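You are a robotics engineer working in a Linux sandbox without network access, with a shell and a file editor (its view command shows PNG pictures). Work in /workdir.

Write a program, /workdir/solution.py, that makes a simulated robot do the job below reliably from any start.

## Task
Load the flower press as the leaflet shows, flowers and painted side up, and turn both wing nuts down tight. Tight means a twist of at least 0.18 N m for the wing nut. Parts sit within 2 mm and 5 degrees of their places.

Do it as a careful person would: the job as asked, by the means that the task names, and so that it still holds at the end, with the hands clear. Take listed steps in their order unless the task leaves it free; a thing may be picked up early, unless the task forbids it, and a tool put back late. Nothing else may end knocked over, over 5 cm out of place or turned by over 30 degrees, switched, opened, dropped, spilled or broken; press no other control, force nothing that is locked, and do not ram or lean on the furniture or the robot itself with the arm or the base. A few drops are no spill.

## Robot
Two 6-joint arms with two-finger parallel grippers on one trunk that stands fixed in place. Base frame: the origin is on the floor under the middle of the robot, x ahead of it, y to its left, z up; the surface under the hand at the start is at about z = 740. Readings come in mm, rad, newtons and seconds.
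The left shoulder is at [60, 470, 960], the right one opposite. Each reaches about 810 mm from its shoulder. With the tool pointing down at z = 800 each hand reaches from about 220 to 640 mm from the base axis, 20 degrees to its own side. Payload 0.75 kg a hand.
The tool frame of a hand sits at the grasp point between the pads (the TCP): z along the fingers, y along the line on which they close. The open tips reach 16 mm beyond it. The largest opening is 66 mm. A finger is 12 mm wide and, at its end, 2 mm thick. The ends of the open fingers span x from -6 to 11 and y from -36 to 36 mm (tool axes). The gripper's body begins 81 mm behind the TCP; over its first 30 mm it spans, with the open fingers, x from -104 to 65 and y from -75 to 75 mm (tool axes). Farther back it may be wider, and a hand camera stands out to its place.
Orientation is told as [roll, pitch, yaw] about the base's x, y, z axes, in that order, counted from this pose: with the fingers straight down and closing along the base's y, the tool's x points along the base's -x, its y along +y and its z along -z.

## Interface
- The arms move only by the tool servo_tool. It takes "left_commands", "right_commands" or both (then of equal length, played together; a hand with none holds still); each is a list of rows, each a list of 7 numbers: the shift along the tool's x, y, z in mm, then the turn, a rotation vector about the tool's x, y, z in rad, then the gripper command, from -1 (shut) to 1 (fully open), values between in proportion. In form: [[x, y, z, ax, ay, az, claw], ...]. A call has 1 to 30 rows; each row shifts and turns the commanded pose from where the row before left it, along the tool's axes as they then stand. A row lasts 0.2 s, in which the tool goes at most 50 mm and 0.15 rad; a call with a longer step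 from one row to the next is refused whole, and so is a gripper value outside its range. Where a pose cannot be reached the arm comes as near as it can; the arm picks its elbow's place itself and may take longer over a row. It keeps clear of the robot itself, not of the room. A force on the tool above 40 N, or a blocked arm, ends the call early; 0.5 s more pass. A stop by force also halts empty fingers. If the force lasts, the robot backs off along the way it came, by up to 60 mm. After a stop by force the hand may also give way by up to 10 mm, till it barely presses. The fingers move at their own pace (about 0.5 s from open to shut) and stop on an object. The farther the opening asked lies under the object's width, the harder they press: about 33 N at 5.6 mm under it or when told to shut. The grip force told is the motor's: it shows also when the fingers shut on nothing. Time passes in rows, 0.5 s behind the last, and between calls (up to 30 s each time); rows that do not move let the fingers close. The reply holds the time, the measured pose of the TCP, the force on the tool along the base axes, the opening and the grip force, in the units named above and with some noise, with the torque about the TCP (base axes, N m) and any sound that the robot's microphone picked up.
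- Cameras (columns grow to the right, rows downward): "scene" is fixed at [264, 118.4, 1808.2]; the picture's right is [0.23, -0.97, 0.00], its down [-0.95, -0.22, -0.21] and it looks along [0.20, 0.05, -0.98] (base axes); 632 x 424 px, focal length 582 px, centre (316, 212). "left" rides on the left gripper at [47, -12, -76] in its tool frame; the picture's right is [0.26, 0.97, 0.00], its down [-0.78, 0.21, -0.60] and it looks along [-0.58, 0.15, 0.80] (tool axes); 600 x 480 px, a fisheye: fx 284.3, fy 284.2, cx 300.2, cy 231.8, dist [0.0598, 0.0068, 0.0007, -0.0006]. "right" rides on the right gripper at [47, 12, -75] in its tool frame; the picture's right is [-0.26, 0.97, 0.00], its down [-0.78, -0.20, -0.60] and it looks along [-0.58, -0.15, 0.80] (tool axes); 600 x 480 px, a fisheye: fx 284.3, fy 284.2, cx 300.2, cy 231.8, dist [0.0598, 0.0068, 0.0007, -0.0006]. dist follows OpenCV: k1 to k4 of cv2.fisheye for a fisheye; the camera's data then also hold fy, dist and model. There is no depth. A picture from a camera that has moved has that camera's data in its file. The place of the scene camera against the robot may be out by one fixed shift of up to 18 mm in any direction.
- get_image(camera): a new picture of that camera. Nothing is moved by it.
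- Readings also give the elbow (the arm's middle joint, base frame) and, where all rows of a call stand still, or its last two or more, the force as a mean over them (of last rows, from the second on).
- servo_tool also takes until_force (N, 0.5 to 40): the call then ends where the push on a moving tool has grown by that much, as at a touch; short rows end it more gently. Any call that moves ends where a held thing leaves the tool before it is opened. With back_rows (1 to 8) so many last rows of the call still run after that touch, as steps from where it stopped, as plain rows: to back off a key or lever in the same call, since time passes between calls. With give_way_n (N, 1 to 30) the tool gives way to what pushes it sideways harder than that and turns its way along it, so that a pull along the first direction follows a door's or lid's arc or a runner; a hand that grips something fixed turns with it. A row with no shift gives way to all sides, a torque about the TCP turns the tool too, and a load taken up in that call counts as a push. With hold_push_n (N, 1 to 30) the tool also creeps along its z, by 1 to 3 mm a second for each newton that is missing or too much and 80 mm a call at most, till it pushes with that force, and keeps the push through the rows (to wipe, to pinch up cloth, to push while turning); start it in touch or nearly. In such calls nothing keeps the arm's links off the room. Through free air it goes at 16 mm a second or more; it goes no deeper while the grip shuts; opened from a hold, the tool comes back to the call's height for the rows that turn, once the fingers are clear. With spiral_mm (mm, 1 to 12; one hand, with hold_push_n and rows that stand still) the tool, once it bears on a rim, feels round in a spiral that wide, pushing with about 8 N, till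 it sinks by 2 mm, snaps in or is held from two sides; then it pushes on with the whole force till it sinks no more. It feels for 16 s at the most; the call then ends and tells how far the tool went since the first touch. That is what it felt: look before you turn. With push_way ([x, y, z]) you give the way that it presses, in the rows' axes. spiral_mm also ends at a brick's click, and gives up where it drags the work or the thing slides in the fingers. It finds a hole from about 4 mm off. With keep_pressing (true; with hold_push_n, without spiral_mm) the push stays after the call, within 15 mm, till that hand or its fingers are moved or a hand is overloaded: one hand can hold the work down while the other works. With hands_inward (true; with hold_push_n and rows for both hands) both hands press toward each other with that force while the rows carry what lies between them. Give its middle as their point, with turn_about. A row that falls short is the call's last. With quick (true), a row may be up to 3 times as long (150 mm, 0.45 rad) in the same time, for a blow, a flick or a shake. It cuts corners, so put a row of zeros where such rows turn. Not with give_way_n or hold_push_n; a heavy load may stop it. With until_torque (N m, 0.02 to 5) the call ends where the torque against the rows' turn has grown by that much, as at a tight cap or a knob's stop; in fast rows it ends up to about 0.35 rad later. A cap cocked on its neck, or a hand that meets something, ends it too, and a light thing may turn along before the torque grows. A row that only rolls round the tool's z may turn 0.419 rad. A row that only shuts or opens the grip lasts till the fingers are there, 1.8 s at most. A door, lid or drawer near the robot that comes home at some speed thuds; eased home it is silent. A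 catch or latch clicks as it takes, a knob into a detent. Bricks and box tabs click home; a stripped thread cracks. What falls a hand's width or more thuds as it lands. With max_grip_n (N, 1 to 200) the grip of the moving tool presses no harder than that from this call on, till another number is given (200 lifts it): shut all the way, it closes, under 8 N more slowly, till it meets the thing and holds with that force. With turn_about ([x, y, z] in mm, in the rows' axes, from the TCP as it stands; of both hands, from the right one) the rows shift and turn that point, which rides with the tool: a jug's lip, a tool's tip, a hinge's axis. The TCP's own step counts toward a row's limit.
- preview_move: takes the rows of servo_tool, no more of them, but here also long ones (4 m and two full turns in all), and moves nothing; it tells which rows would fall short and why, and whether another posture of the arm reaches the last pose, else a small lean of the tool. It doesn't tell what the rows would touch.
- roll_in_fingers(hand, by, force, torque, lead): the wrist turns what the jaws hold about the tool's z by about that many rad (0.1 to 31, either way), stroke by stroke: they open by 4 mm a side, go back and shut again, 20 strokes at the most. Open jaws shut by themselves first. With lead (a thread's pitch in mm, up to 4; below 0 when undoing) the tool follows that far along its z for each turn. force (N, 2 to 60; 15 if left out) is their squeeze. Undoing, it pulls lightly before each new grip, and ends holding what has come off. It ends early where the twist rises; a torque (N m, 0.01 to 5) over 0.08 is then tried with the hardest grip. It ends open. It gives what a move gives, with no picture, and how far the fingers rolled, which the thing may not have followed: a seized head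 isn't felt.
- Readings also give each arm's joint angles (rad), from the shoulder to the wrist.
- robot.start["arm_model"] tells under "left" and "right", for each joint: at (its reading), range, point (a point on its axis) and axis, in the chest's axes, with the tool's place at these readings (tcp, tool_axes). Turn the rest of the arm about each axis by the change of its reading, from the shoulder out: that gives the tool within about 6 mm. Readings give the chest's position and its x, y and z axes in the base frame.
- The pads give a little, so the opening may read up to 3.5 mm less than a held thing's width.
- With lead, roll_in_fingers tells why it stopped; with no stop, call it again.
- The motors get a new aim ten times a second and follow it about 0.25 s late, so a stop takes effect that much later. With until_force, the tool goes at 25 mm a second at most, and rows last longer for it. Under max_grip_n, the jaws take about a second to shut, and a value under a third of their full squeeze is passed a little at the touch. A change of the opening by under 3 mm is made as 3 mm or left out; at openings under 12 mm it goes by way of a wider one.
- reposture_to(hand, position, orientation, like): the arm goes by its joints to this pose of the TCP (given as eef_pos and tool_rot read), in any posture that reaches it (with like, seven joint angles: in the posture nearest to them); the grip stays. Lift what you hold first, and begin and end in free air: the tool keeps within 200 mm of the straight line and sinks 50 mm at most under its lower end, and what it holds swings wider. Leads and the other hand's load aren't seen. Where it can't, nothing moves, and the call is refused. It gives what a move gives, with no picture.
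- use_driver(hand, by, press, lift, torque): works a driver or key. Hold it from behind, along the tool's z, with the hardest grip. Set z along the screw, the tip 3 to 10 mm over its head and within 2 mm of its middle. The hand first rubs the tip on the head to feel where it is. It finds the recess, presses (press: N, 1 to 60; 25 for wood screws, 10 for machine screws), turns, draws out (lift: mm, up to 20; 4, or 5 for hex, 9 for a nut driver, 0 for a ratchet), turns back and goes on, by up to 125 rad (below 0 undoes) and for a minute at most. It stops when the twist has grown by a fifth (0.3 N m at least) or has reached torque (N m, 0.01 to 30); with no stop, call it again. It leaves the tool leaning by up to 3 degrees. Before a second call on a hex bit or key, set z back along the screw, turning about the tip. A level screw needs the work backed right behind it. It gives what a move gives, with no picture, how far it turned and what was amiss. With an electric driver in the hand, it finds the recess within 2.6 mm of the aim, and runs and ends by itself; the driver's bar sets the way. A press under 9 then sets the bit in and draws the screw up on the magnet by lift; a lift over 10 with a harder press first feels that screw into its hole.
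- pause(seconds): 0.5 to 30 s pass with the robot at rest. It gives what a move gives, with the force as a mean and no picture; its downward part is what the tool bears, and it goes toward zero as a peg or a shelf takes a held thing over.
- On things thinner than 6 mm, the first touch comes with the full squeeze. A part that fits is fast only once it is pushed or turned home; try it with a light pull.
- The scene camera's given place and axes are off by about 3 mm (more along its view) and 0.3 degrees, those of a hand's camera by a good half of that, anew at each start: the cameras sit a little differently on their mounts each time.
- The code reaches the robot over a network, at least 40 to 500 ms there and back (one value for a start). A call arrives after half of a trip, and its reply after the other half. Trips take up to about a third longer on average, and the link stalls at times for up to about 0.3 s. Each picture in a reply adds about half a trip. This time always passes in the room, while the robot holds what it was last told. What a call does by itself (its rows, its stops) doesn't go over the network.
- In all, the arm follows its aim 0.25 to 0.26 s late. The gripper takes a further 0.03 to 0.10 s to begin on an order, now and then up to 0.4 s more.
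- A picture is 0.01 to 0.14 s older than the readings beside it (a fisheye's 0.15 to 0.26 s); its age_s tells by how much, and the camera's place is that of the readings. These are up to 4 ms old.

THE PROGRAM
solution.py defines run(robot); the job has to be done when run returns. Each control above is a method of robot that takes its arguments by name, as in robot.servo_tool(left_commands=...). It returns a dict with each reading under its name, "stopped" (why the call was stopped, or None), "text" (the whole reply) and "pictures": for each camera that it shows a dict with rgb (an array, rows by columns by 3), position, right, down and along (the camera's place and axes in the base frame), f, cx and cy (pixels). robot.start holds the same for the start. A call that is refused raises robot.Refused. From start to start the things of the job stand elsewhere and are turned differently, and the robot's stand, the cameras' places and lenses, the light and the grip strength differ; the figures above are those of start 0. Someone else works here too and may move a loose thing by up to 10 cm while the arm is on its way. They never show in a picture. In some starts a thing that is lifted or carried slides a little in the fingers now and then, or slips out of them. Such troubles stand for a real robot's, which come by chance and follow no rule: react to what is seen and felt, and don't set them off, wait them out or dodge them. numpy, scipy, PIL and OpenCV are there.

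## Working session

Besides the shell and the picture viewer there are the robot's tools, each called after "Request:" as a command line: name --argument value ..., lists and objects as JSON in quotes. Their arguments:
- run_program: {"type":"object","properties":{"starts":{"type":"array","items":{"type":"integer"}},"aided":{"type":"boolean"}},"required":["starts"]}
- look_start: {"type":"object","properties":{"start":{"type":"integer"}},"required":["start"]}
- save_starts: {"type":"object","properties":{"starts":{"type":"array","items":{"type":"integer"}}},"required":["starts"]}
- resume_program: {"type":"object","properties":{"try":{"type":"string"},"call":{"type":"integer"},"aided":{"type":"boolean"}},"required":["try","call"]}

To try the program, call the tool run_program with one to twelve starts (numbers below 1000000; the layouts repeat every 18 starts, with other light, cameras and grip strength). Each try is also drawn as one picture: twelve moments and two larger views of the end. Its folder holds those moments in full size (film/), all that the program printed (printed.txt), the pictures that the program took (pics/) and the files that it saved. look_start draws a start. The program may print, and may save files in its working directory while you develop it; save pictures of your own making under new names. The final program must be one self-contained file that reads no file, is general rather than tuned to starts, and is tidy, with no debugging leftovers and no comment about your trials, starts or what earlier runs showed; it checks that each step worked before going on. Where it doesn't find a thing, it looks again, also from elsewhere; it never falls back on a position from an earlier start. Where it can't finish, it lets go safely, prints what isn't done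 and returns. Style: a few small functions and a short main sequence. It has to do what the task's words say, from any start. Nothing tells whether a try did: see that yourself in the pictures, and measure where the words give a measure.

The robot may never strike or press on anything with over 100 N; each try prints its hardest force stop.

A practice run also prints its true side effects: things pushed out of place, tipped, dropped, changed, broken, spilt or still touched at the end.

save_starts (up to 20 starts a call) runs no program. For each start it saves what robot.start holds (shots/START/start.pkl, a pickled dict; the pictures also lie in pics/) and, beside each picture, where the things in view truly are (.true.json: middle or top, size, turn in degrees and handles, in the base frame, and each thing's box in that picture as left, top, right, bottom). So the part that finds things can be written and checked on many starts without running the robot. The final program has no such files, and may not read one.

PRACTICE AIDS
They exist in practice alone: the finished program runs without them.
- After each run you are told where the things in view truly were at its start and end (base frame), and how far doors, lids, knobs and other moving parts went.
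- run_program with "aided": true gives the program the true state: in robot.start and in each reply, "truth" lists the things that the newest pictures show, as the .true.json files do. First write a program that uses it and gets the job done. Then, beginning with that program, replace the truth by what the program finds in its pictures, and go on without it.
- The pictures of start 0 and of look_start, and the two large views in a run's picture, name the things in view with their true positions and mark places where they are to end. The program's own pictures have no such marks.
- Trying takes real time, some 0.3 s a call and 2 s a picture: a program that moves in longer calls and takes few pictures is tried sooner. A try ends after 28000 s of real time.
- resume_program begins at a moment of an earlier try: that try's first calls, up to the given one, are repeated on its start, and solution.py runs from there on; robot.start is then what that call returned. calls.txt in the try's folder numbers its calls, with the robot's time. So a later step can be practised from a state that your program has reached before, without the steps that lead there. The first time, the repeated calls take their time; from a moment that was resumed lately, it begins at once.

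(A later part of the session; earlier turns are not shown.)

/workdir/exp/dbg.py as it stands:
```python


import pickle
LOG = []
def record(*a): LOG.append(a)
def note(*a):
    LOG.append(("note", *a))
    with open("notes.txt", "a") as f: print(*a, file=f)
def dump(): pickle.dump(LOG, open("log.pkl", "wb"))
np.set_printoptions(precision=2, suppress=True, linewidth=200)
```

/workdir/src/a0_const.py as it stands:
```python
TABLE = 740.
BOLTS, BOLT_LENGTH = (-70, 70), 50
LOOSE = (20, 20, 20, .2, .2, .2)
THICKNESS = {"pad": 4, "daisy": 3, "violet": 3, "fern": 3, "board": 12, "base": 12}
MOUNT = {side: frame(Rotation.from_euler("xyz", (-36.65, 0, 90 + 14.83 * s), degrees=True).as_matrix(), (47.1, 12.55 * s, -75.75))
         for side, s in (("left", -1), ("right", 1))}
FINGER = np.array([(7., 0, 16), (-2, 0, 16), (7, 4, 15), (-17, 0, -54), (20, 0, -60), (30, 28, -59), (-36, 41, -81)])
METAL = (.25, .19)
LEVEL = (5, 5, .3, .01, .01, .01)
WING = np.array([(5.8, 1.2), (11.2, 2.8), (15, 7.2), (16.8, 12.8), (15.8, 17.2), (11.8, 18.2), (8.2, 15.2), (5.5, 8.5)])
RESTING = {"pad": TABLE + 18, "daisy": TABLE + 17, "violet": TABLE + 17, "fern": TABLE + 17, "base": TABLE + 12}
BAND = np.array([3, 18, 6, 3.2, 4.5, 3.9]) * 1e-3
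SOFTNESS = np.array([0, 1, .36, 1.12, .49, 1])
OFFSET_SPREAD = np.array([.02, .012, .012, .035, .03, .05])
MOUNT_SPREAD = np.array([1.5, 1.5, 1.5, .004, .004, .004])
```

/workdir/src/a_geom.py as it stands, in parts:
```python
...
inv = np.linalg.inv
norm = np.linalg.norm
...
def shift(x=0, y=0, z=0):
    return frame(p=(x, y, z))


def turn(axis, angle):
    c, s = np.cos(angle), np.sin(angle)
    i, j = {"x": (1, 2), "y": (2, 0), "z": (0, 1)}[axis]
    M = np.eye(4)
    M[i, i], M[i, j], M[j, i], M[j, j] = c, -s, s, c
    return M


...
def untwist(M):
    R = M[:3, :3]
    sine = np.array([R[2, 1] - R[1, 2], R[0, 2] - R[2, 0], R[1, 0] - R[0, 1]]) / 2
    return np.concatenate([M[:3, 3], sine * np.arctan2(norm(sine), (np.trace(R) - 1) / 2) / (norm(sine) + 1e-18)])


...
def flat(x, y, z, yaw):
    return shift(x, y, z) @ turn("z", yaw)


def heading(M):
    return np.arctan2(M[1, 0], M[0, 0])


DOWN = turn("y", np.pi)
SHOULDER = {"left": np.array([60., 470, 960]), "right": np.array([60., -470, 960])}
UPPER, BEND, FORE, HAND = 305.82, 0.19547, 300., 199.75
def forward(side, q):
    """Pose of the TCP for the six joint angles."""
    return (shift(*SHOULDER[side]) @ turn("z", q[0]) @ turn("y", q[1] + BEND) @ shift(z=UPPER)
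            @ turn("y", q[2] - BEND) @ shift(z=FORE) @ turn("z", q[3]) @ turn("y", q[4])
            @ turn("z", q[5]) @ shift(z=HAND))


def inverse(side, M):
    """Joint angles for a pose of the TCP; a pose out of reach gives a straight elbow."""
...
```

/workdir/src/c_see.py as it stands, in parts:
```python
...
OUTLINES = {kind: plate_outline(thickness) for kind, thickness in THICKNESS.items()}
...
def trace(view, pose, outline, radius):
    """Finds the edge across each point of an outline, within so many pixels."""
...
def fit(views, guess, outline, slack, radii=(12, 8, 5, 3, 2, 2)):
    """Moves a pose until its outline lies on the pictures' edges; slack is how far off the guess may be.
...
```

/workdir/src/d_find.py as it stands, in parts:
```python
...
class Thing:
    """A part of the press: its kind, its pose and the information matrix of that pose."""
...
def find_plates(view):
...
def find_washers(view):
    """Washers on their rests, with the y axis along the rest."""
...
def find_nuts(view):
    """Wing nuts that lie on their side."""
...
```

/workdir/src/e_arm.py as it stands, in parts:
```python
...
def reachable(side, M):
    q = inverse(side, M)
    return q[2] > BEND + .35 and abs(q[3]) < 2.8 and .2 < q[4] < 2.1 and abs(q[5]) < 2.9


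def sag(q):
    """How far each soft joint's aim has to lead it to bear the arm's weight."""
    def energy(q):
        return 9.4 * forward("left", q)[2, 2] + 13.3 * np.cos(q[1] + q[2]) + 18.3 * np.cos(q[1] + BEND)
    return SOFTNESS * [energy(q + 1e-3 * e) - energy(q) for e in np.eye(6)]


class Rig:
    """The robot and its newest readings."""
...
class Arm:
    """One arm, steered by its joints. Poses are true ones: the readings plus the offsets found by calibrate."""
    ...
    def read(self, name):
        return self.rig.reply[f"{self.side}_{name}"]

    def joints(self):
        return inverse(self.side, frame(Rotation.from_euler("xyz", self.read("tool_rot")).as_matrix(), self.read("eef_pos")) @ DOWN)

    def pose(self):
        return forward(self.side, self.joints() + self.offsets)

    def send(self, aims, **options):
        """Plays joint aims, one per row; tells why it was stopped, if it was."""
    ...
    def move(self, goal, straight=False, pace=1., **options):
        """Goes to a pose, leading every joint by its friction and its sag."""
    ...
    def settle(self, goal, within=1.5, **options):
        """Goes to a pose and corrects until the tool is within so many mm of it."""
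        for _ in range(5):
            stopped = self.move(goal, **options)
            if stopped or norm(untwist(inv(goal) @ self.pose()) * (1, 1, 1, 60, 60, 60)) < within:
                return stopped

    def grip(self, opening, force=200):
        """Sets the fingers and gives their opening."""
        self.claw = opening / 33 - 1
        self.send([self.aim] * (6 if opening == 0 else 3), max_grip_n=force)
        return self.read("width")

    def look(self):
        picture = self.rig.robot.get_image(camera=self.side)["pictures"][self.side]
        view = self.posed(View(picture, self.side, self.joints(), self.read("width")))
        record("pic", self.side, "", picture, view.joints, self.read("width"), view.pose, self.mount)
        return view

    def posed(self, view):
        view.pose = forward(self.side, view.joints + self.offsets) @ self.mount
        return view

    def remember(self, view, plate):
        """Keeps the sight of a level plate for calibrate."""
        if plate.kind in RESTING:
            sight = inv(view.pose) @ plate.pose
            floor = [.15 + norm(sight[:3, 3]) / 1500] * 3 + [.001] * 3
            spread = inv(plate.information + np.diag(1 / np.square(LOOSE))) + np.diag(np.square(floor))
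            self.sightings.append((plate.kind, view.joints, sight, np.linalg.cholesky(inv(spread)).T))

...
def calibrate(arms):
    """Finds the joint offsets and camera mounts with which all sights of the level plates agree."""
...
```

```bash
cd /workdir && cat > src/f_survey.py <<'EOF'


# ---------------------------------------------------------------- the survey

def hand(x, y, z, yaw=0., tilt=0.):
    """Tool pose; yaw is where its camera looks, and a negative tilt points the fingers that way too."""
    return flat(x, y, z, yaw) @ DOWN @ turn("y", tilt)


def bearing(arm, point):
    return np.arctan2(*(point[:2] - SHOULDER[arm.side][:2])[::-1])


class Job:
    """Both arms, and what is known of the table."""

    def __init__(self, robot):
        rig = Rig(robot)
        self.arms = [Arm(rig, "left"), Arm(rig, "right")]
        self.things, self.busy = [], list(self.arms)

    def use(self, arm):
        """Parks the other arm at its side of the table."""
        for other in self.busy:
            if other is not arm:
                rise(other, 880)
                other.move(hand(330, 470 * other.sign, 980))
        self.busy = [arm]
        return arm

    def all(self, kind):
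        return [thing for thing in self.things if thing.kind == kind]


def rise(arm, height):
    here = arm.pose()
    if here[2, 3] < height - 10:
        top = next(M for back in np.arange(0, 200, 10)
                   for M in [flat(0, 0, height - here[2, 3], 0) @ shift(*-back * flat(0, 0, 0, bearing(arm, here[:3, 3]))[:3, 0]) @ here]
                   if inverse(arm.side, M)[2] > BEND + .3)
        arm.move(top, straight=True)


def sweep(job, arm):
    """Yields views of the arm's half of the table, from the middle outward."""
    job.use(arm).grip(10)
    for y, tilt in ((120, -.35), (110, 0), (230, 0), (350, 0), (470, 0), (590, 0), (700, 0)):
        arm.move(hand(420, y * arm.sign, 1020, -arm.sign * np.pi / 2, tilt))
        yield arm.look()


def circle(job, arm, point):
    """Yields near views of a point, with the hand turned and tilted in many ways."""
    job.use(arm)
    for yaw, tilt, distance in ((-1.5, 0, 110), (-.8, -.4, 130), (0, -.1, 110), (.8, .3, 140), (1.5, -.3, 110), (2.4, .5, 90)):
        for back in np.linspace(0, .5, 11):
            aim = point + back * (SHOULDER[arm.side] - point) * (1, 1, 0)
            M = hand(*aim, bearing(arm, point) + arm.sign * yaw, tilt) @ shift(z=-distance)
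            if reachable(arm.side, M):
                arm.move(M)
                yield arm.look()
                break


def list_things(views):
    """Merges what the views show; of each thing, the place from its most telling view."""
    groups = []
    for view in views:
        for thing in find_plates(view) + find_washers(view) + find_nuts(view):
            same = [g for g in groups if g[0].kind == thing.kind and norm(g[0].pose[:2, 3] - thing.pose[:2, 3]) < 25]
            (same[0] if same else groups.append([]) or groups[-1]).append(thing)
    groups.sort(key=lambda group: -sum(np.trace(thing.information[:3, :3]) for thing in group))
    note("groups", [(g[0].kind, len(g), g[0].pose[:2, 3].round()) for g in groups])
    return [max(group, key=lambda thing: np.trace(thing.information[:3, :3])) for group in groups]


def survey(job):
    """Calibrates both arms on the plates and lists the things on the table."""
    overview = []
    for arm in job.arms:
        near = []
        for view in sweep(job, arm):
            overview.append((arm, view))
            for plate in find_plates(view):
                arm.remember(view, plate)
                if plate.kind not in ("base", "board") and (plate.pose[1, 3] - 80) * arm.sign > 0:
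                    near.append(plate.pose[:3, 3])
        for view in circle(job, arm, np.mean(near, 0)):
            for plate in find_plates(view):
                arm.remember(view, plate)
        calibrate([arm])
    calibrate(job.arms)
    job.things = list_things([arm.posed(view) for arm, view in overview])
EOF
cat > exp/e8.py <<'EOF'


def grasp(point, flip, tilt, depth):
    return shift(*point) @ turn("z", flip) @ DOWN @ turn("y", tilt) @ shift(z=-depth)

def plan(job, thing, goal, z, depth):
    for tilt in np.radians(np.arange(0, -46, -5)):
      for dx in (20, 32):
        for arm in job.arms:
            for flip in (0, np.pi):
                G = turn("z", flip) @ grasp((-dx, 0, z), 0, tilt, depth)
                M = thing.pose @ G
                if all(reachable(arm.side, N) for N in (M, M @ shift(z=-90), shift(z=40) @ M)) and abs(inverse(arm.side,M)[5])<2:
                    return arm, G

def pick(job, arm, thing, G, force):
    job.use(arm).grip(66)
    arm.move(thing.pose @ G @ shift(z=-90))
    for back,radii in ((35,(16,12,8,5,3,2,2)),(0,(6,3,2,2))):
        v=arm.look()
        thing.pose, _, m = fit([v], thing.pose, OUTLINES[thing.kind], (20,20,3,.03,.03,.2),radii)
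        note('refit',thing.pose[:3,3],m)
        arm.settle(thing.pose @ G @ shift(z=-back), 2, straight=True, pace=.5)
    note('at grasp',untwist(inv(thing.pose@G)@arm.pose()))
    note('width',arm.grip(0, force),arm.read('grip_force'))
    arm.move(shift(z=50) @ arm.pose(), straight=True, pace=.5)
    return inhand(arm,thing,inv(G))

def inhand(arm,thing,held,v=None):
    v=v or arm.look();P=v.pose;v.pose=arm.mount
    h,_,m=fit([v],held,OUTLINES[thing.kind],(5,5,5,.1,.1,.1));v.pose=P
    note('in hand',untwist(inv(held)@h)*[1,1,1,1e3,1e3,1e3],round(m,2));return h

def body(robot):
    job = Job(robot)
    survey(job)
    base = job.all("base")[0]
    spot = flat(255, 10, TABLE + 12, -np.pi / 2)
    arm, G = plan(job, base, spot, -3, 11)
    held = pick(job, arm, base, G, 25)
    rise(arm, 860)
    goal = next(g for g in (spot, spot @ turn("z", np.pi)) if (g @ inv(held))[1, 0] * arm.sign > 0)
    arm.move(shift(z=100) @ goal @ inv(held)); arm.settle(shift(z=10) @ goal @ inv(held), 2, straight=True)
    arm.move(shift(z=-1) @ goal @ inv(held), straight=True, pace=.3); arm.grip(66)
    arm.move(arm.pose() @ shift(z=-90), straight=True)
    arm = job.use(job.arms[0]); arm.grip(66)
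    views=[]
    for M in (hand(265,10,870,0),hand(255,30,850,-np.pi/2),hand(215,30,850,-np.pi/2),hand(295,30,850,-np.pi/2),hand(255,60,850,-np.pi/2,-.3)):
        arm.move(M); v=arm.look(); views.append(v)
        p,H,m=fit([v],spot,base_outline,LOOSE,(20,14,8,5,3,2,2)); note('base',p[:3,3],heading(p),m); spot=flat(*p[:2,3],TABLE+12,heading(p))
        arm.remember(v,Thing('base',p,H))
    calibrate(job.arms)
    views=[arm.posed(v) for v in views]
    for v in views: p=fit([v],spot,base_outline,LOOSE,(5,3,2,2))[0];note('base',untwist(inv(spot)@p)*[1,1,1,1e3,1e3,1e3])
    spot=fit(views,spot,base_outline,(5,5,2,.003,.003,.1),(5,3,2,2))[0];note('spot',spot[:3,3],heading(spot))
    pad=min(job.all('pad'),key=lambda t:norm(t.pose[:2,3]-SHOULDER['left'][:2]))
    arm,G=plan(job,pad,spot,-2,10)
    held=pick(job,arm,pad,G,8); rise(arm,870)
    if (spot@inv(held))[1,0]<0: held=held@turn('z',np.pi)
    rng=np.random.default_rng(1)
    for off in [(0,0),(1,0),(0,1),(-1.5,0),(0,-1.5),(2.2,0),(0,2.2),(0,0)]:
        arm.move(spot@shift(0,-50,90)@inv(held)); v=arm.look(); held=inhand(arm,pad,held,v)
        p,_,m=fit([v],spot,base_outline,(5,5,.5,.003,.003,.1),(8,5,3,2,2));note('base moved',untwist(inv(spot)@p)*[1,1,1,1e3,1e3,1e3],m); spot=p
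        contact=inverse('left',spot@shift(*off,54)@inv(held));lift=np.eye(6)[1]*.008
        arm.move(forward('left',contact-3*lift)); arm.settle(forward('left',contact-lift),.9,pace=.3)
        q=arm.joints()+arm.offsets;q[1]=contact[1]
        e=untwist(inv(spot)@forward('left',q)@held)
        note('TRIAL',off,'near',(e[:2]+[0,-70*e[5]]),'far',(e[:2]+[0,70*e[5]]),'z',e[2]-54,'tilt',e[3:5]*1e3)
        record('trial',arm.pose(),held,spot)
        arm.look()
        q=arm.joints();a=arm.aim.copy();a[1]=q[1]+sag(q)[1]+BAND[1]
        arm.send([a+np.eye(6)[1]*.03*t for t in np.linspace(0,1,10)]+[a+np.eye(6)[1]*.03]*2)
        v=arm.look();h=inhand(arm,pad,held,v)
        note('  after dip',untwist(inv(spot)@arm.pose()@h)*[1,1,1,1e3,1e3,1e3]-[0,0,54,0,0,0],arm.read('contact_force'))
        if off==(0,0) and len([l for l in LOG if l[0]=='trial'])>1: break
        arm.move(shift(z=25)@arm.pose(),straight=True,pace=.3)
    arm.move(spot@shift(0,0,14)@inv(h),straight=True,pace=.25);arm.look();arm.grip(66)
    arm.move(arm.pose()@shift(z=-90),straight=True);arm.look()

def run(robot):
    try: body(robot)
    finally: dump()
EOF
cat > build.sh <<'EOF'
#!/bin/sh
cd /workdir; cat src/a_geom.py src/a0_const.py src/c_see.py src/d_find.py src/e_arm.py src/f_survey.py exp/dbg.py "$@" > solution.py
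EOF
chmod +x build.sh; ./build.sh exp/e8.py; python -c "import solution"
```

```text
(no output)
```

Request:
run_program --starts '[0,10]' --aided true

```text
start 0: the program ran to its end; ended at 324 s after 183 calls; force stops 0; side effects: none; picture: runs/010_start0/film.png
truly, at the start (base frame, mm): press base middle [584.0, 164.0, 771.0], turned 34.0 degrees; cardboard pad middle [456.0, 318.0, 756.0], turned 6.0 degrees; daisy blotter middle [526.0, -84.0, 755.0], turned -1.0 degrees; cardboard pad middle [527.0, -169.0, 756.0], turned -2.0 degrees; violet blotter middle [437.0, 572.0, 755.0], turned 6.0 degrees; cardboard pad middle [450.0, 403.0, 756.0], turned 5.0 degrees; fern blotter middle [526.0, 1.0, 755.0], turned 0.0 degrees; cardboard pad middle [444.0, 488.0, 756.0], turned 3.0 degrees; painted board middle [408.0, -216.0, 754.0], turned 172.0 degrees; washer middle [438.0, 198.0, 755.0], turned -88.0 degrees; washer middle [343.0, 98.0, 755.0], turned -95.0 degrees; wing nut middle [428.0, 77.0, 747.0], turned 176.0 degrees; wing nut middle [306.0, -7.0, 747.0], turned 52.0 degrees; washer rest middle [341.0, 76.0, 747.0], turned -95.0 degrees; washer rest middle [437.0, 220.0, 747.0], turned -88.0 degrees; drying rest middle [527.0, -126.0, 747.0], turned -89.0 degrees
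truly, at the end (base frame, mm): press base middle [250.0, 18.0, 771.0], turned -89.0 degrees; cardboard pad middle [456.0, 318.0, 756.0], turned 6.0 degrees; daisy blotter middle [526.0, -84.0, 755.0], turned -1.0 degrees; cardboard pad middle [527.0, -169.0, 756.0], turned -2.0 degrees; violet blotter middle [437.0, 572.0, 755.0], turned 6.0 degrees; cardboard pad middle [450.0, 403.0, 756.0], turned 5.0 degrees; fern blotter middle [526.0, 1.0, 755.0], turned 0.0 degrees; cardboard pad middle [264.0, 12.0, 781.0], turned -88.0 degrees; painted board middle [408.0, -216.0, 754.0], turned 172.0 degrees; washer middle [438.0, 198.0, 755.0], turned -88.0 degrees; washer middle [343.0, 98.0, 755.0], turned -95.0 degrees; wing nut middle [428.0, 77.0, 747.0], turned 176.0 degrees; wing nut middle [306.0, -7.0, 747.0], turned 52.0 degrees; washer rest middle [341.0, 76.0, 747.0], turned -95.0 degrees; washer rest middle [437.0, 220.0, 747.0], turned -88.0 degrees; drying rest middle [527.0, -126.0, 747.0], turned -89.0 degrees

start 10: the program ran to its end; ended at 320 s after 176 calls; force stops 0; side effects: none; picture: runs/010_start10/film.png
truly, at the start (base frame, mm): press base middle [537.0, 130.0, 771.0], turned 100.0 degrees; cardboard pad middle [516.0, 317.0, 756.0], turned 12.0 degrees; daisy blotter middle [563.0, -131.0, 755.0], turned -18.0 degrees; cardboard pad middle [539.0, -213.0, 756.0], turned -19.0 degrees; violet blotter middle [471.0, 568.0, 755.0], turned 12.0 degrees; cardboard pad middle [501.0, 401.0, 756.0], turned 11.0 degrees; fern blotter middle [586.0, -50.0, 755.0], turned -17.0 degrees; cardboard pad middle [486.0, 485.0, 756.0], turned 9.0 degrees; painted board middle [443.0, -323.0, 758.0], turned 58.0 degrees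; washer middle [357.0, 167.0, 755.0], turned -73.0 degrees; washer middle [445.0, 139.0, 755.0], turned -84.0 degrees; wing nut middle [257.0, 28.0, 747.0], turned 7.0 degrees; wing nut middle [255.0, 225.0, 747.0], turned -113.0 degrees; washer rest middle [350.0, 188.0, 747.0], turned -73.0 degrees; washer rest middle [447.0, 117.0, 747.0], turned -84.0 degrees; drying rest middle [493.0, 442.0, 747.0], turned -80.0 degrees
truly, at the end (base frame, mm): press base middle [282.0, 10.0, 778.0], turned 99.0 degrees; cardboard pad middle [516.0, 317.0, 756.0], turned 12.0 degrees; daisy blotter middle [563.0, -131.0, 755.0], turned -18.0 degrees; cardboard pad middle [539.0, -213.0, 756.0], turned -19.0 degrees; violet blotter middle [471.0, 568.0, 755.0], turned 12.0 degrees; cardboard pad middle [501.0, 401.0, 756.0], turned 11.0 degrees; fern blotter middle [586.0, -50.0, 755.0], turned -17.0 degrees; cardboard pad middle [217.0, 5.0, 742.0], turned -80.0 degrees; painted board middle [443.0, -323.0, 758.0], turned 58.0 degrees; washer middle [357.0, 167.0, 755.0], turned -73.0 degrees; washer middle [445.0, 139.0, 755.0], turned -84.0 degrees; wing nut middle [255.0, 225.0, 747.0], turned -113.0 degrees; washer rest middle [350.0, 188.0, 747.0], turned -73.0 degrees; washer rest middle [447.0, 117.0, 747.0], turned -84.0 degrees; drying rest middle [551.0, -172.0, 747.0], turned -106.0 degrees
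```

```bash
cd /workdir && ls -la . src exp && wc -l src/*.py exp/*.py
```

```text
.:
total 11860
drwxr-xr-x  8 agent agent    4096 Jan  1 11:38 .
drwxr-xr-x 22 root  root     4096 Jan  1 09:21 ..
-rw-r--r--  1 agent agent    1534 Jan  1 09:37 a1.py
-rw-r--r--  1 agent agent    1089 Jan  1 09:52 a10.py
-rw-r--r--  1 agent agent     637 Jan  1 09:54 a11.py
-rw-r--r--  1 agent agent     542 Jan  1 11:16 a12.py
-rw-r--r--  1 agent agent    1114 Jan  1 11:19 a13.py
-rw-r--r--  1 agent agent     657 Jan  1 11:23 a14.py
-rw-r--r--  1 agent agent    1431 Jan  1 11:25 a15.py
-rw-r--r--  1 agent agent     435 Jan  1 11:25 a16.py
-rw-r--r--  1 agent agent    1093 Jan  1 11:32 a17.py
-rw-r--r--  1 agent agent    1123 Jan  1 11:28 a18.py
-rw-r--r--  1 agent agent     694 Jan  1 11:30 a19.py
-rw-r--r--  1 agent agent    1190 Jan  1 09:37 a2.py
-rw-r--r--  1 agent agent     574 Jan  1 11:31 a20.py
-rw-r--r--  1 agent agent     819 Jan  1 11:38 a21.py
-rw-r--r--  1 agent agent    1052 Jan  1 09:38 a3.py
-rw-r--r--  1 agent agent     448 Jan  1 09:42 a4.py
-rw-r--r--  1 agent agent     452 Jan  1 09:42 a5.py
-rw-r--r--  1 agent agent     333 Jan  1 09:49 a6.py
-rw-r--r--  1 agent agent    2932 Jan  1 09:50 a7.py
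-rw-r--r--  1 agent agent    1430 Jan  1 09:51 a8.py
-rw-r--r--  1 agent agent    1722 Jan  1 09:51 a9.py
-rwxr-xr-x  1 agent agent     143 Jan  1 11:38 build.sh
-rw-r--r--  1 agent agent 5828171 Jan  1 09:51 cal.pkl
-rw-r--r--  1 agent agent 5900610 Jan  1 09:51 cal2.pkl
-rw-r--r--  1 agent agent    1412 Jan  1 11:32 dev.py
drwxr-xr-x  2 agent agent    4096 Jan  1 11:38 exp
-rw-r--r--  1 agent agent     680 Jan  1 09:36 mont.py
drwxr-xr-x  2 agent agent    4096 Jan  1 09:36 pics
drwxr-xr-x 23 agent agent    4096 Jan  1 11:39 runs
drwxr-xr-x 20 agent agent    4096 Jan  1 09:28 shots
-rw-r--r--  1 agent agent  231949 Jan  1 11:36 sight.pkl
-rw-r--r--  1 agent agent   32206 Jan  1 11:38 solution.py
drwxr-xr-x  2 agent agent    4096 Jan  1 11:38 src
drwxr-xr-x  3 agent agent    4096 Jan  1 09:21 start0
-rw-r--r--  1 agent agent     836 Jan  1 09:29 tab.py
-rw-r--r--  1 agent agent    4865 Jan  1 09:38 vis0.py

exp:
total 60
drwxr-xr-x 2 agent agent 4096 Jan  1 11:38 .
drwxr-xr-x 8 agent agent 4096 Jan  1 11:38 ..
-rw-r--r-- 1 agent agent 1713 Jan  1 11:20 arm0.py
-rw-r--r-- 1 agent agent 1876 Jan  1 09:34 base.py
-rw-r--r-- 1 agent agent  269 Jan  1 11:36 dbg.py
-rw-r--r-- 1 agent agent 1320 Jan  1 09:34 e1.py
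-rw-r--r-- 1 agent agent  783 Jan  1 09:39 e2.py
-rw-r--r-- 1 agent agent  737 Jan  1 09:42 e3.py
-rw-r--r-- 1 agent agent 1220 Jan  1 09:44 e4.py
-rw-r--r-- 1 agent agent 2180 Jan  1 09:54 e5.py
-rw-r--r-- 1 agent agent 3127 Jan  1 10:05 e6.py
-rw-r--r-- 1 agent agent 1348 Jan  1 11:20 e7.py
-rw-r--r-- 1 agent agent 4456 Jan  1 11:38 e8.py
-rw-r--r-- 1 agent agent 1304 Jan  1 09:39 kin.py

src:
total 44
drwxr-xr-x 2 agent agent 4096 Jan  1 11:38 .
drwxr-xr-x 8 agent agent 4096 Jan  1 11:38 ..
-rw-r--r-- 1 agent agent  971 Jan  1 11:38 a0_const.py
-rw-r--r-- 1 agent agent 2118 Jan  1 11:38 a_geom.py
-rw-r--r-- 1 agent agent 7306 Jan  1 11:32 c_see.py
-rw-r--r-- 1 agent agent 6040 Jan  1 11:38 d_find.py
-rw-r--r-- 1 agent agent 7316 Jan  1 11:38 e_arm.py
-rw-r--r-- 1 agent agent 3730 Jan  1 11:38 f_survey.py
   15 src/a0_const.py
   69 src/a_geom.py
  148 src/c_see.py
  117 src/d_find.py
  155 src/e_arm.py
   93 src/f_survey.py
   31 exp/arm0.py
   37 exp/base.py
   10 exp/dbg.py
   28 exp/e1.py
   18 exp/e2.py
   19 exp/e3.py
   23 exp/e4.py
   43 exp/e5.py
   56 exp/e6.py
   22 exp/e7.py
   82 exp/e8.py
   23 exp/kin.py
  989 total
```

```bash
cd /workdir && cat src/a_geom.py src/a0_const.py src/e_arm.py
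```

```text
import cv2
import numpy as np
from scipy.spatial.transform import Rotation

inv = np.linalg.inv
norm = np.linalg.norm


def frame(R=np.eye(3), p=(0, 0, 0)):
    M = np.eye(4)
    M[:3, :3], M[:3, 3] = R, p
    return M


def shift(x=0, y=0, z=0):
    return frame(p=(x, y, z))


def turn(axis, angle):
    c, s = np.cos(angle), np.sin(angle)
    i, j = {"x": (1, 2), "y": (2, 0), "z": (0, 1)}[axis]
    M = np.eye(4)
    M[i, i], M[i, j], M[j, i], M[j, j] = c, -s, s, c
    return M


def twist(v):
    return frame(cv2.Rodrigues(np.array(v[3:], float))[0], v[:3])


def untwist(M):
    R = M[:3, :3]
    sine = np.array([R[2, 1] - R[1, 2], R[0, 2] - R[2, 0], R[1, 0] - R[0, 1]]) / 2
    return np.concatenate([M[:3, 3], sine * np.arctan2(norm(sine), (np.trace(R) - 1) / 2) / (norm(sine) + 1e-18)])


def place(M, points):
    return np.asarray(points, float) @ M[:3, :3].T + M[:3, 3]


def flat(x, y, z, yaw):
    return shift(x, y, z) @ turn("z", yaw)


def heading(M):
    return np.arctan2(M[1, 0], M[0, 0])


DOWN = turn("y", np.pi)
SHOULDER = {"left": np.array([60., 470, 960]), "right": np.array([60., -470, 960])}
UPPER, BEND, FORE, HAND = 305.82, 0.19547, 300., 199.75


def forward(side, q):
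    """Pose of the TCP for the six joint angles."""
    return (shift(*SHOULDER[side]) @ turn("z", q[0]) @ turn("y", q[1] + BEND) @ shift(z=UPPER)
            @ turn("y", q[2] - BEND) @ shift(z=FORE) @ turn("z", q[3]) @ turn("y", q[4])
            @ turn("z", q[5]) @ shift(z=HAND))


def inverse(side, M):
    """Joint angles for a pose of the TCP; a pose out of reach gives a straight elbow."""
    w = M[:3, 3] - HAND * M[:3, 2] - SHOULDER[side]
    elbow = np.arccos(np.clip((w @ w - UPPER ** 2 - FORE ** 2) / (2 * UPPER * FORE), -1, 1))
    waist = np.arctan2(w[1], w[0])
    lean = np.arctan2(norm(w[:2]), w[2]) - np.arctan2(FORE * np.sin(elbow), UPPER + FORE * np.cos(elbow))
    W = (turn("z", waist) @ turn("y", lean + elbow)).T @ M
    return np.array([waist, lean - BEND, elbow + BEND, np.arctan2(W[1, 2], W[0, 2]),
                     np.arccos(np.clip(W[2, 2], -1, 1)), np.arctan2(W[2, 1], -W[2, 0])])
TABLE = 740.
BOLTS, BOLT_LENGTH = (-70, 70), 50
LOOSE = (20, 20, 20, .2, .2, .2)
THICKNESS = {"pad": 4, "daisy": 3, "violet": 3, "fern": 3, "board": 12, "base": 12}
MOUNT = {side: frame(Rotation.from_euler("xyz", (-36.65, 0, 90 + 14.83 * s), degrees=True).as_matrix(), (47.1, 12.55 * s, -75.75))
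         for side, s in (("left", -1), ("right", 1))}
FINGER = np.array([(7., 0, 16), (-2, 0, 16), (7, 4, 15), (-17, 0, -54), (20, 0, -60), (30, 28, -59), (-36, 41, -81)])
METAL = (.25, .19)
LEVEL = (5, 5, .3, .01, .01, .01)
WING = np.array([(5.8, 1.2), (11.2, 2.8), (15, 7.2), (16.8, 12.8), (15.8, 17.2), (11.8, 18.2), (8.2, 15.2), (5.5, 8.5)])
RESTING = {"pad": TABLE + 18, "daisy": TABLE + 17, "violet": TABLE + 17, "fern": TABLE + 17, "base": TABLE + 12}
BAND = np.array([3, 18, 6, 3.2, 4.5, 3.9]) * 1e-3
SOFTNESS = np.array([0, 1, .36, 1.12, .49, 1])
OFFSET_SPREAD = np.array([.02, .012, .012, .035, .03, .05])
MOUNT_SPREAD = np.array([1.5, 1.5, 1.5, .004, .004, .004])


# ---------------------------------------------------------------- the arms

class Trouble(Exception):
    """A step did not work."""


def reachable(side, M):
    q = inverse(side, M)
    return q[2] > BEND + .35 and abs(q[3]) < 2.8 and .2 < q[4] < 2.1 and abs(q[5]) < 2.9


def sag(q):
    """How far each soft joint's aim has to lead it to bear the arm's weight."""
    def energy(q):
        return 9.4 * forward("left", q)[2, 2] + 13.3 * np.cos(q[1] + q[2]) + 18.3 * np.cos(q[1] + BEND)
    return SOFTNESS * [energy(q + 1e-3 * e) - energy(q) for e in np.eye(6)]


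class Rig:
    """The robot and its newest readings."""

    def __init__(self, robot):
        self.robot, self.reply = robot, robot.start

    def call(self, control, **arguments):
        self.reply = getattr(self.robot, control)(**arguments)
        return self.reply["stopped"]


class Arm:
    """One arm, steered by its joints. Poses are true ones: the readings plus the offsets found by calibrate."""

    def __init__(self, rig, side):
        self.rig, self.side, self.sign = rig, side, 1 if side == "left" else -1
        self.sightings, self.claw = [], 1.
        self.adjust(np.zeros(12))
        self.aim = self.joints() + sag(self.joints())

    def read(self, name):
        return self.rig.reply[f"{self.side}_{name}"]

    def joints(self):
        return inverse(self.side, frame(Rotation.from_euler("xyz", self.read("tool_rot")).as_matrix(), self.read("eef_pos")) @ DOWN)

    def pose(self):
        return forward(self.side, self.joints() + self.offsets)

    def send(self, aims, **options):
        """Plays joint aims, one per row; tells why it was stopped, if it was."""
        poses = [forward(self.side, q) for q in [self.aim, *aims]]
        rows = [[*untwist(inv(a) @ b).tolist(), self.claw] for a, b in zip(poses, poses[1:])]
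        for first in range(0, len(rows), 30):
            stopped = self.rig.call("servo_tool", **{self.side + "_commands": rows[first:first + 30]}, **options)
            if stopped or "out of reach" in self.rig.reply["text"]:
                note("stopped", self.side, stopped, self.rig.reply["text"][-300:])
                self.aim = self.joints()
                return stopped or "out of reach"
        self.aim = aims[-1]

    def move(self, goal, straight=False, pace=1., **options):
        """Goes to a pose, leading every joint by its friction and its sag."""
        start, end = self.joints(), inverse(self.side, goal) - self.offsets
        here = self.pose()
        spin = untwist(inv(here) @ goal) * (0, 0, 0, 1, 1, 1)

        def between(t):
            if straight:
                return inverse(self.side, shift(*t * (goal - here)[:3, 3]) @ here @ twist(t * spin)) - self.offsets
            return start + t * (end - start)

        poses = [forward(self.side, between(t)) for t in np.linspace(0, 1, 9)]
        steps = np.array([untwist(inv(a) @ b) for a, b in zip(poses, poses[1:])])
        count = int(8 * max(norm(steps[:, :3], axis=1).max() / 32, norm(steps[:, 3:], axis=1).max() / .1) / pace) + 1
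        way = [between(t) for t in np.linspace(0, 1, count + 1)]
        leads = [BAND * np.clip((b - a) * count / .003, -1, 1) + sag(b) for a, b in zip(way, way[1:])]
        aims = [start + leads[0]] + [q + lead for q, lead in zip(way[1:], leads)]
        first = int(np.abs(aims[0] - self.aim).max() / .045) + 1
        aims = [self.aim + (aims[0] - self.aim) * k / first for k in range(1, first)] + aims
        stopped = self.send(aims + [aims[-1]] * 2 + [end + sag(end)], **options)
        if not stopped:
            self.aim = self.aim + .35 * np.clip(self.joints() - end, -.03, .03)
        record("move", self.side, start, end, self.joints())
        return stopped

    def settle(self, goal, within=1.5, **options):
        """Goes to a pose and corrects until the tool is within so many mm of it."""
        for _ in range(5):
            stopped = self.move(goal, **options)
            if stopped or norm(untwist(inv(goal) @ self.pose()) * (1, 1, 1, 60, 60, 60)) < within:
                return stopped

    def grip(self, opening, force=200):
        """Sets the fingers and gives their opening."""
        self.claw = opening / 33 - 1
        self.send([self.aim] * (6 if opening == 0 else 3), max_grip_n=force)
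        return self.read("width")

    def look(self):
        picture = self.rig.robot.get_image(camera=self.side)["pictures"][self.side]
        view = self.posed(View(picture, self.side, self.joints(), self.read("width")))
        record("pic", self.side, "", picture, view.joints, self.read("width"), view.pose, self.mount)
        return view

    def posed(self, view):
        view.pose = forward(self.side, view.joints + self.offsets) @ self.mount
        return view

    def remember(self, view, plate):
        """Keeps the sight of a level plate for calibrate."""
        if plate.kind in RESTING:
            sight = inv(view.pose) @ plate.pose
            floor = [.15 + norm(sight[:3, 3]) / 1500] * 3 + [.001] * 3
            spread = inv(plate.information + np.diag(1 / np.square(LOOSE))) + np.diag(np.square(floor))
            self.sightings.append((plate.kind, view.joints, sight, np.linalg.cholesky(inv(spread)).T))

    def adjust(self, errors):
        self.errors = errors
        self.offsets, self.mount = errors[:6] * OFFSET_SPREAD, MOUNT[self.side] @ twist(errors[6:] * MOUNT_SPREAD)


def calibrate(arms):
    """Finds the joint offsets and camera mounts with which all sights of the level plates agree."""
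    plates, sights = [], []
    for number, arm in enumerate(arms):
        for kind, q, sight, weight in arm.sightings:
            M = forward(arm.side, q + arm.offsets) @ arm.mount @ sight
            same = [i for i, (k, x, y, _) in enumerate(plates) if k == kind and norm(M[:2, 3] - (x, y)) < 40]
            if not same:
                plates.append((kind, *M[:2, 3], heading(M)))
            owner = same[0] if same else len(plates) - 1
            columns = np.r_[12 * number + np.arange(12), 12 * len(arms) + 3 * owner + np.arange(3)]
            sights.append((columns, (arm, plates[owner], q, sight, weight)))

    def miss(x, arm, plate, q, sight, weight):
        arm.adjust(x[:12])
        seen = forward(arm.side, q + arm.offsets) @ arm.mount @ sight
        px, py, yaw = plate[1:] + x[12:] * (30, 30, .2)
        yaw += np.pi * np.round((heading(seen) - yaw) / np.pi)
        return weight @ untwist(inv(seen) @ flat(px, py, RESTING[plate[0]], yaw))

    x = np.concatenate([arm.errors for arm in arms] + [np.zeros(3 * len(plates))])
    for tolerance in (100, 30, 10, 5, 3, 3, 3):
        normal, pull = np.eye(len(x)), x.copy()
        for columns, sight in sights:
            r = miss(x[columns], *sight)
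            slopes = np.stack([miss(x[columns] + 1e-4 * e, *sight) - r for e in np.eye(15)], 1) / 1e-4
            trust = 1 / (1 + r @ r / tolerance ** 2)
            normal[np.ix_(columns, columns)] += trust * slopes.T @ slopes
            pull[columns] += trust * slopes.T @ r
        x -= np.linalg.solve(normal, pull)
    note("calibrated", len(sights), len(plates), x[:12 * len(arms)].round(1), np.percentile([norm(miss(x[c], *s)) for c, s in sights], [50, 80, 100]))
    for number, arm in enumerate(arms):
        arm.adjust(x[12 * number:12 * number + 12])
```

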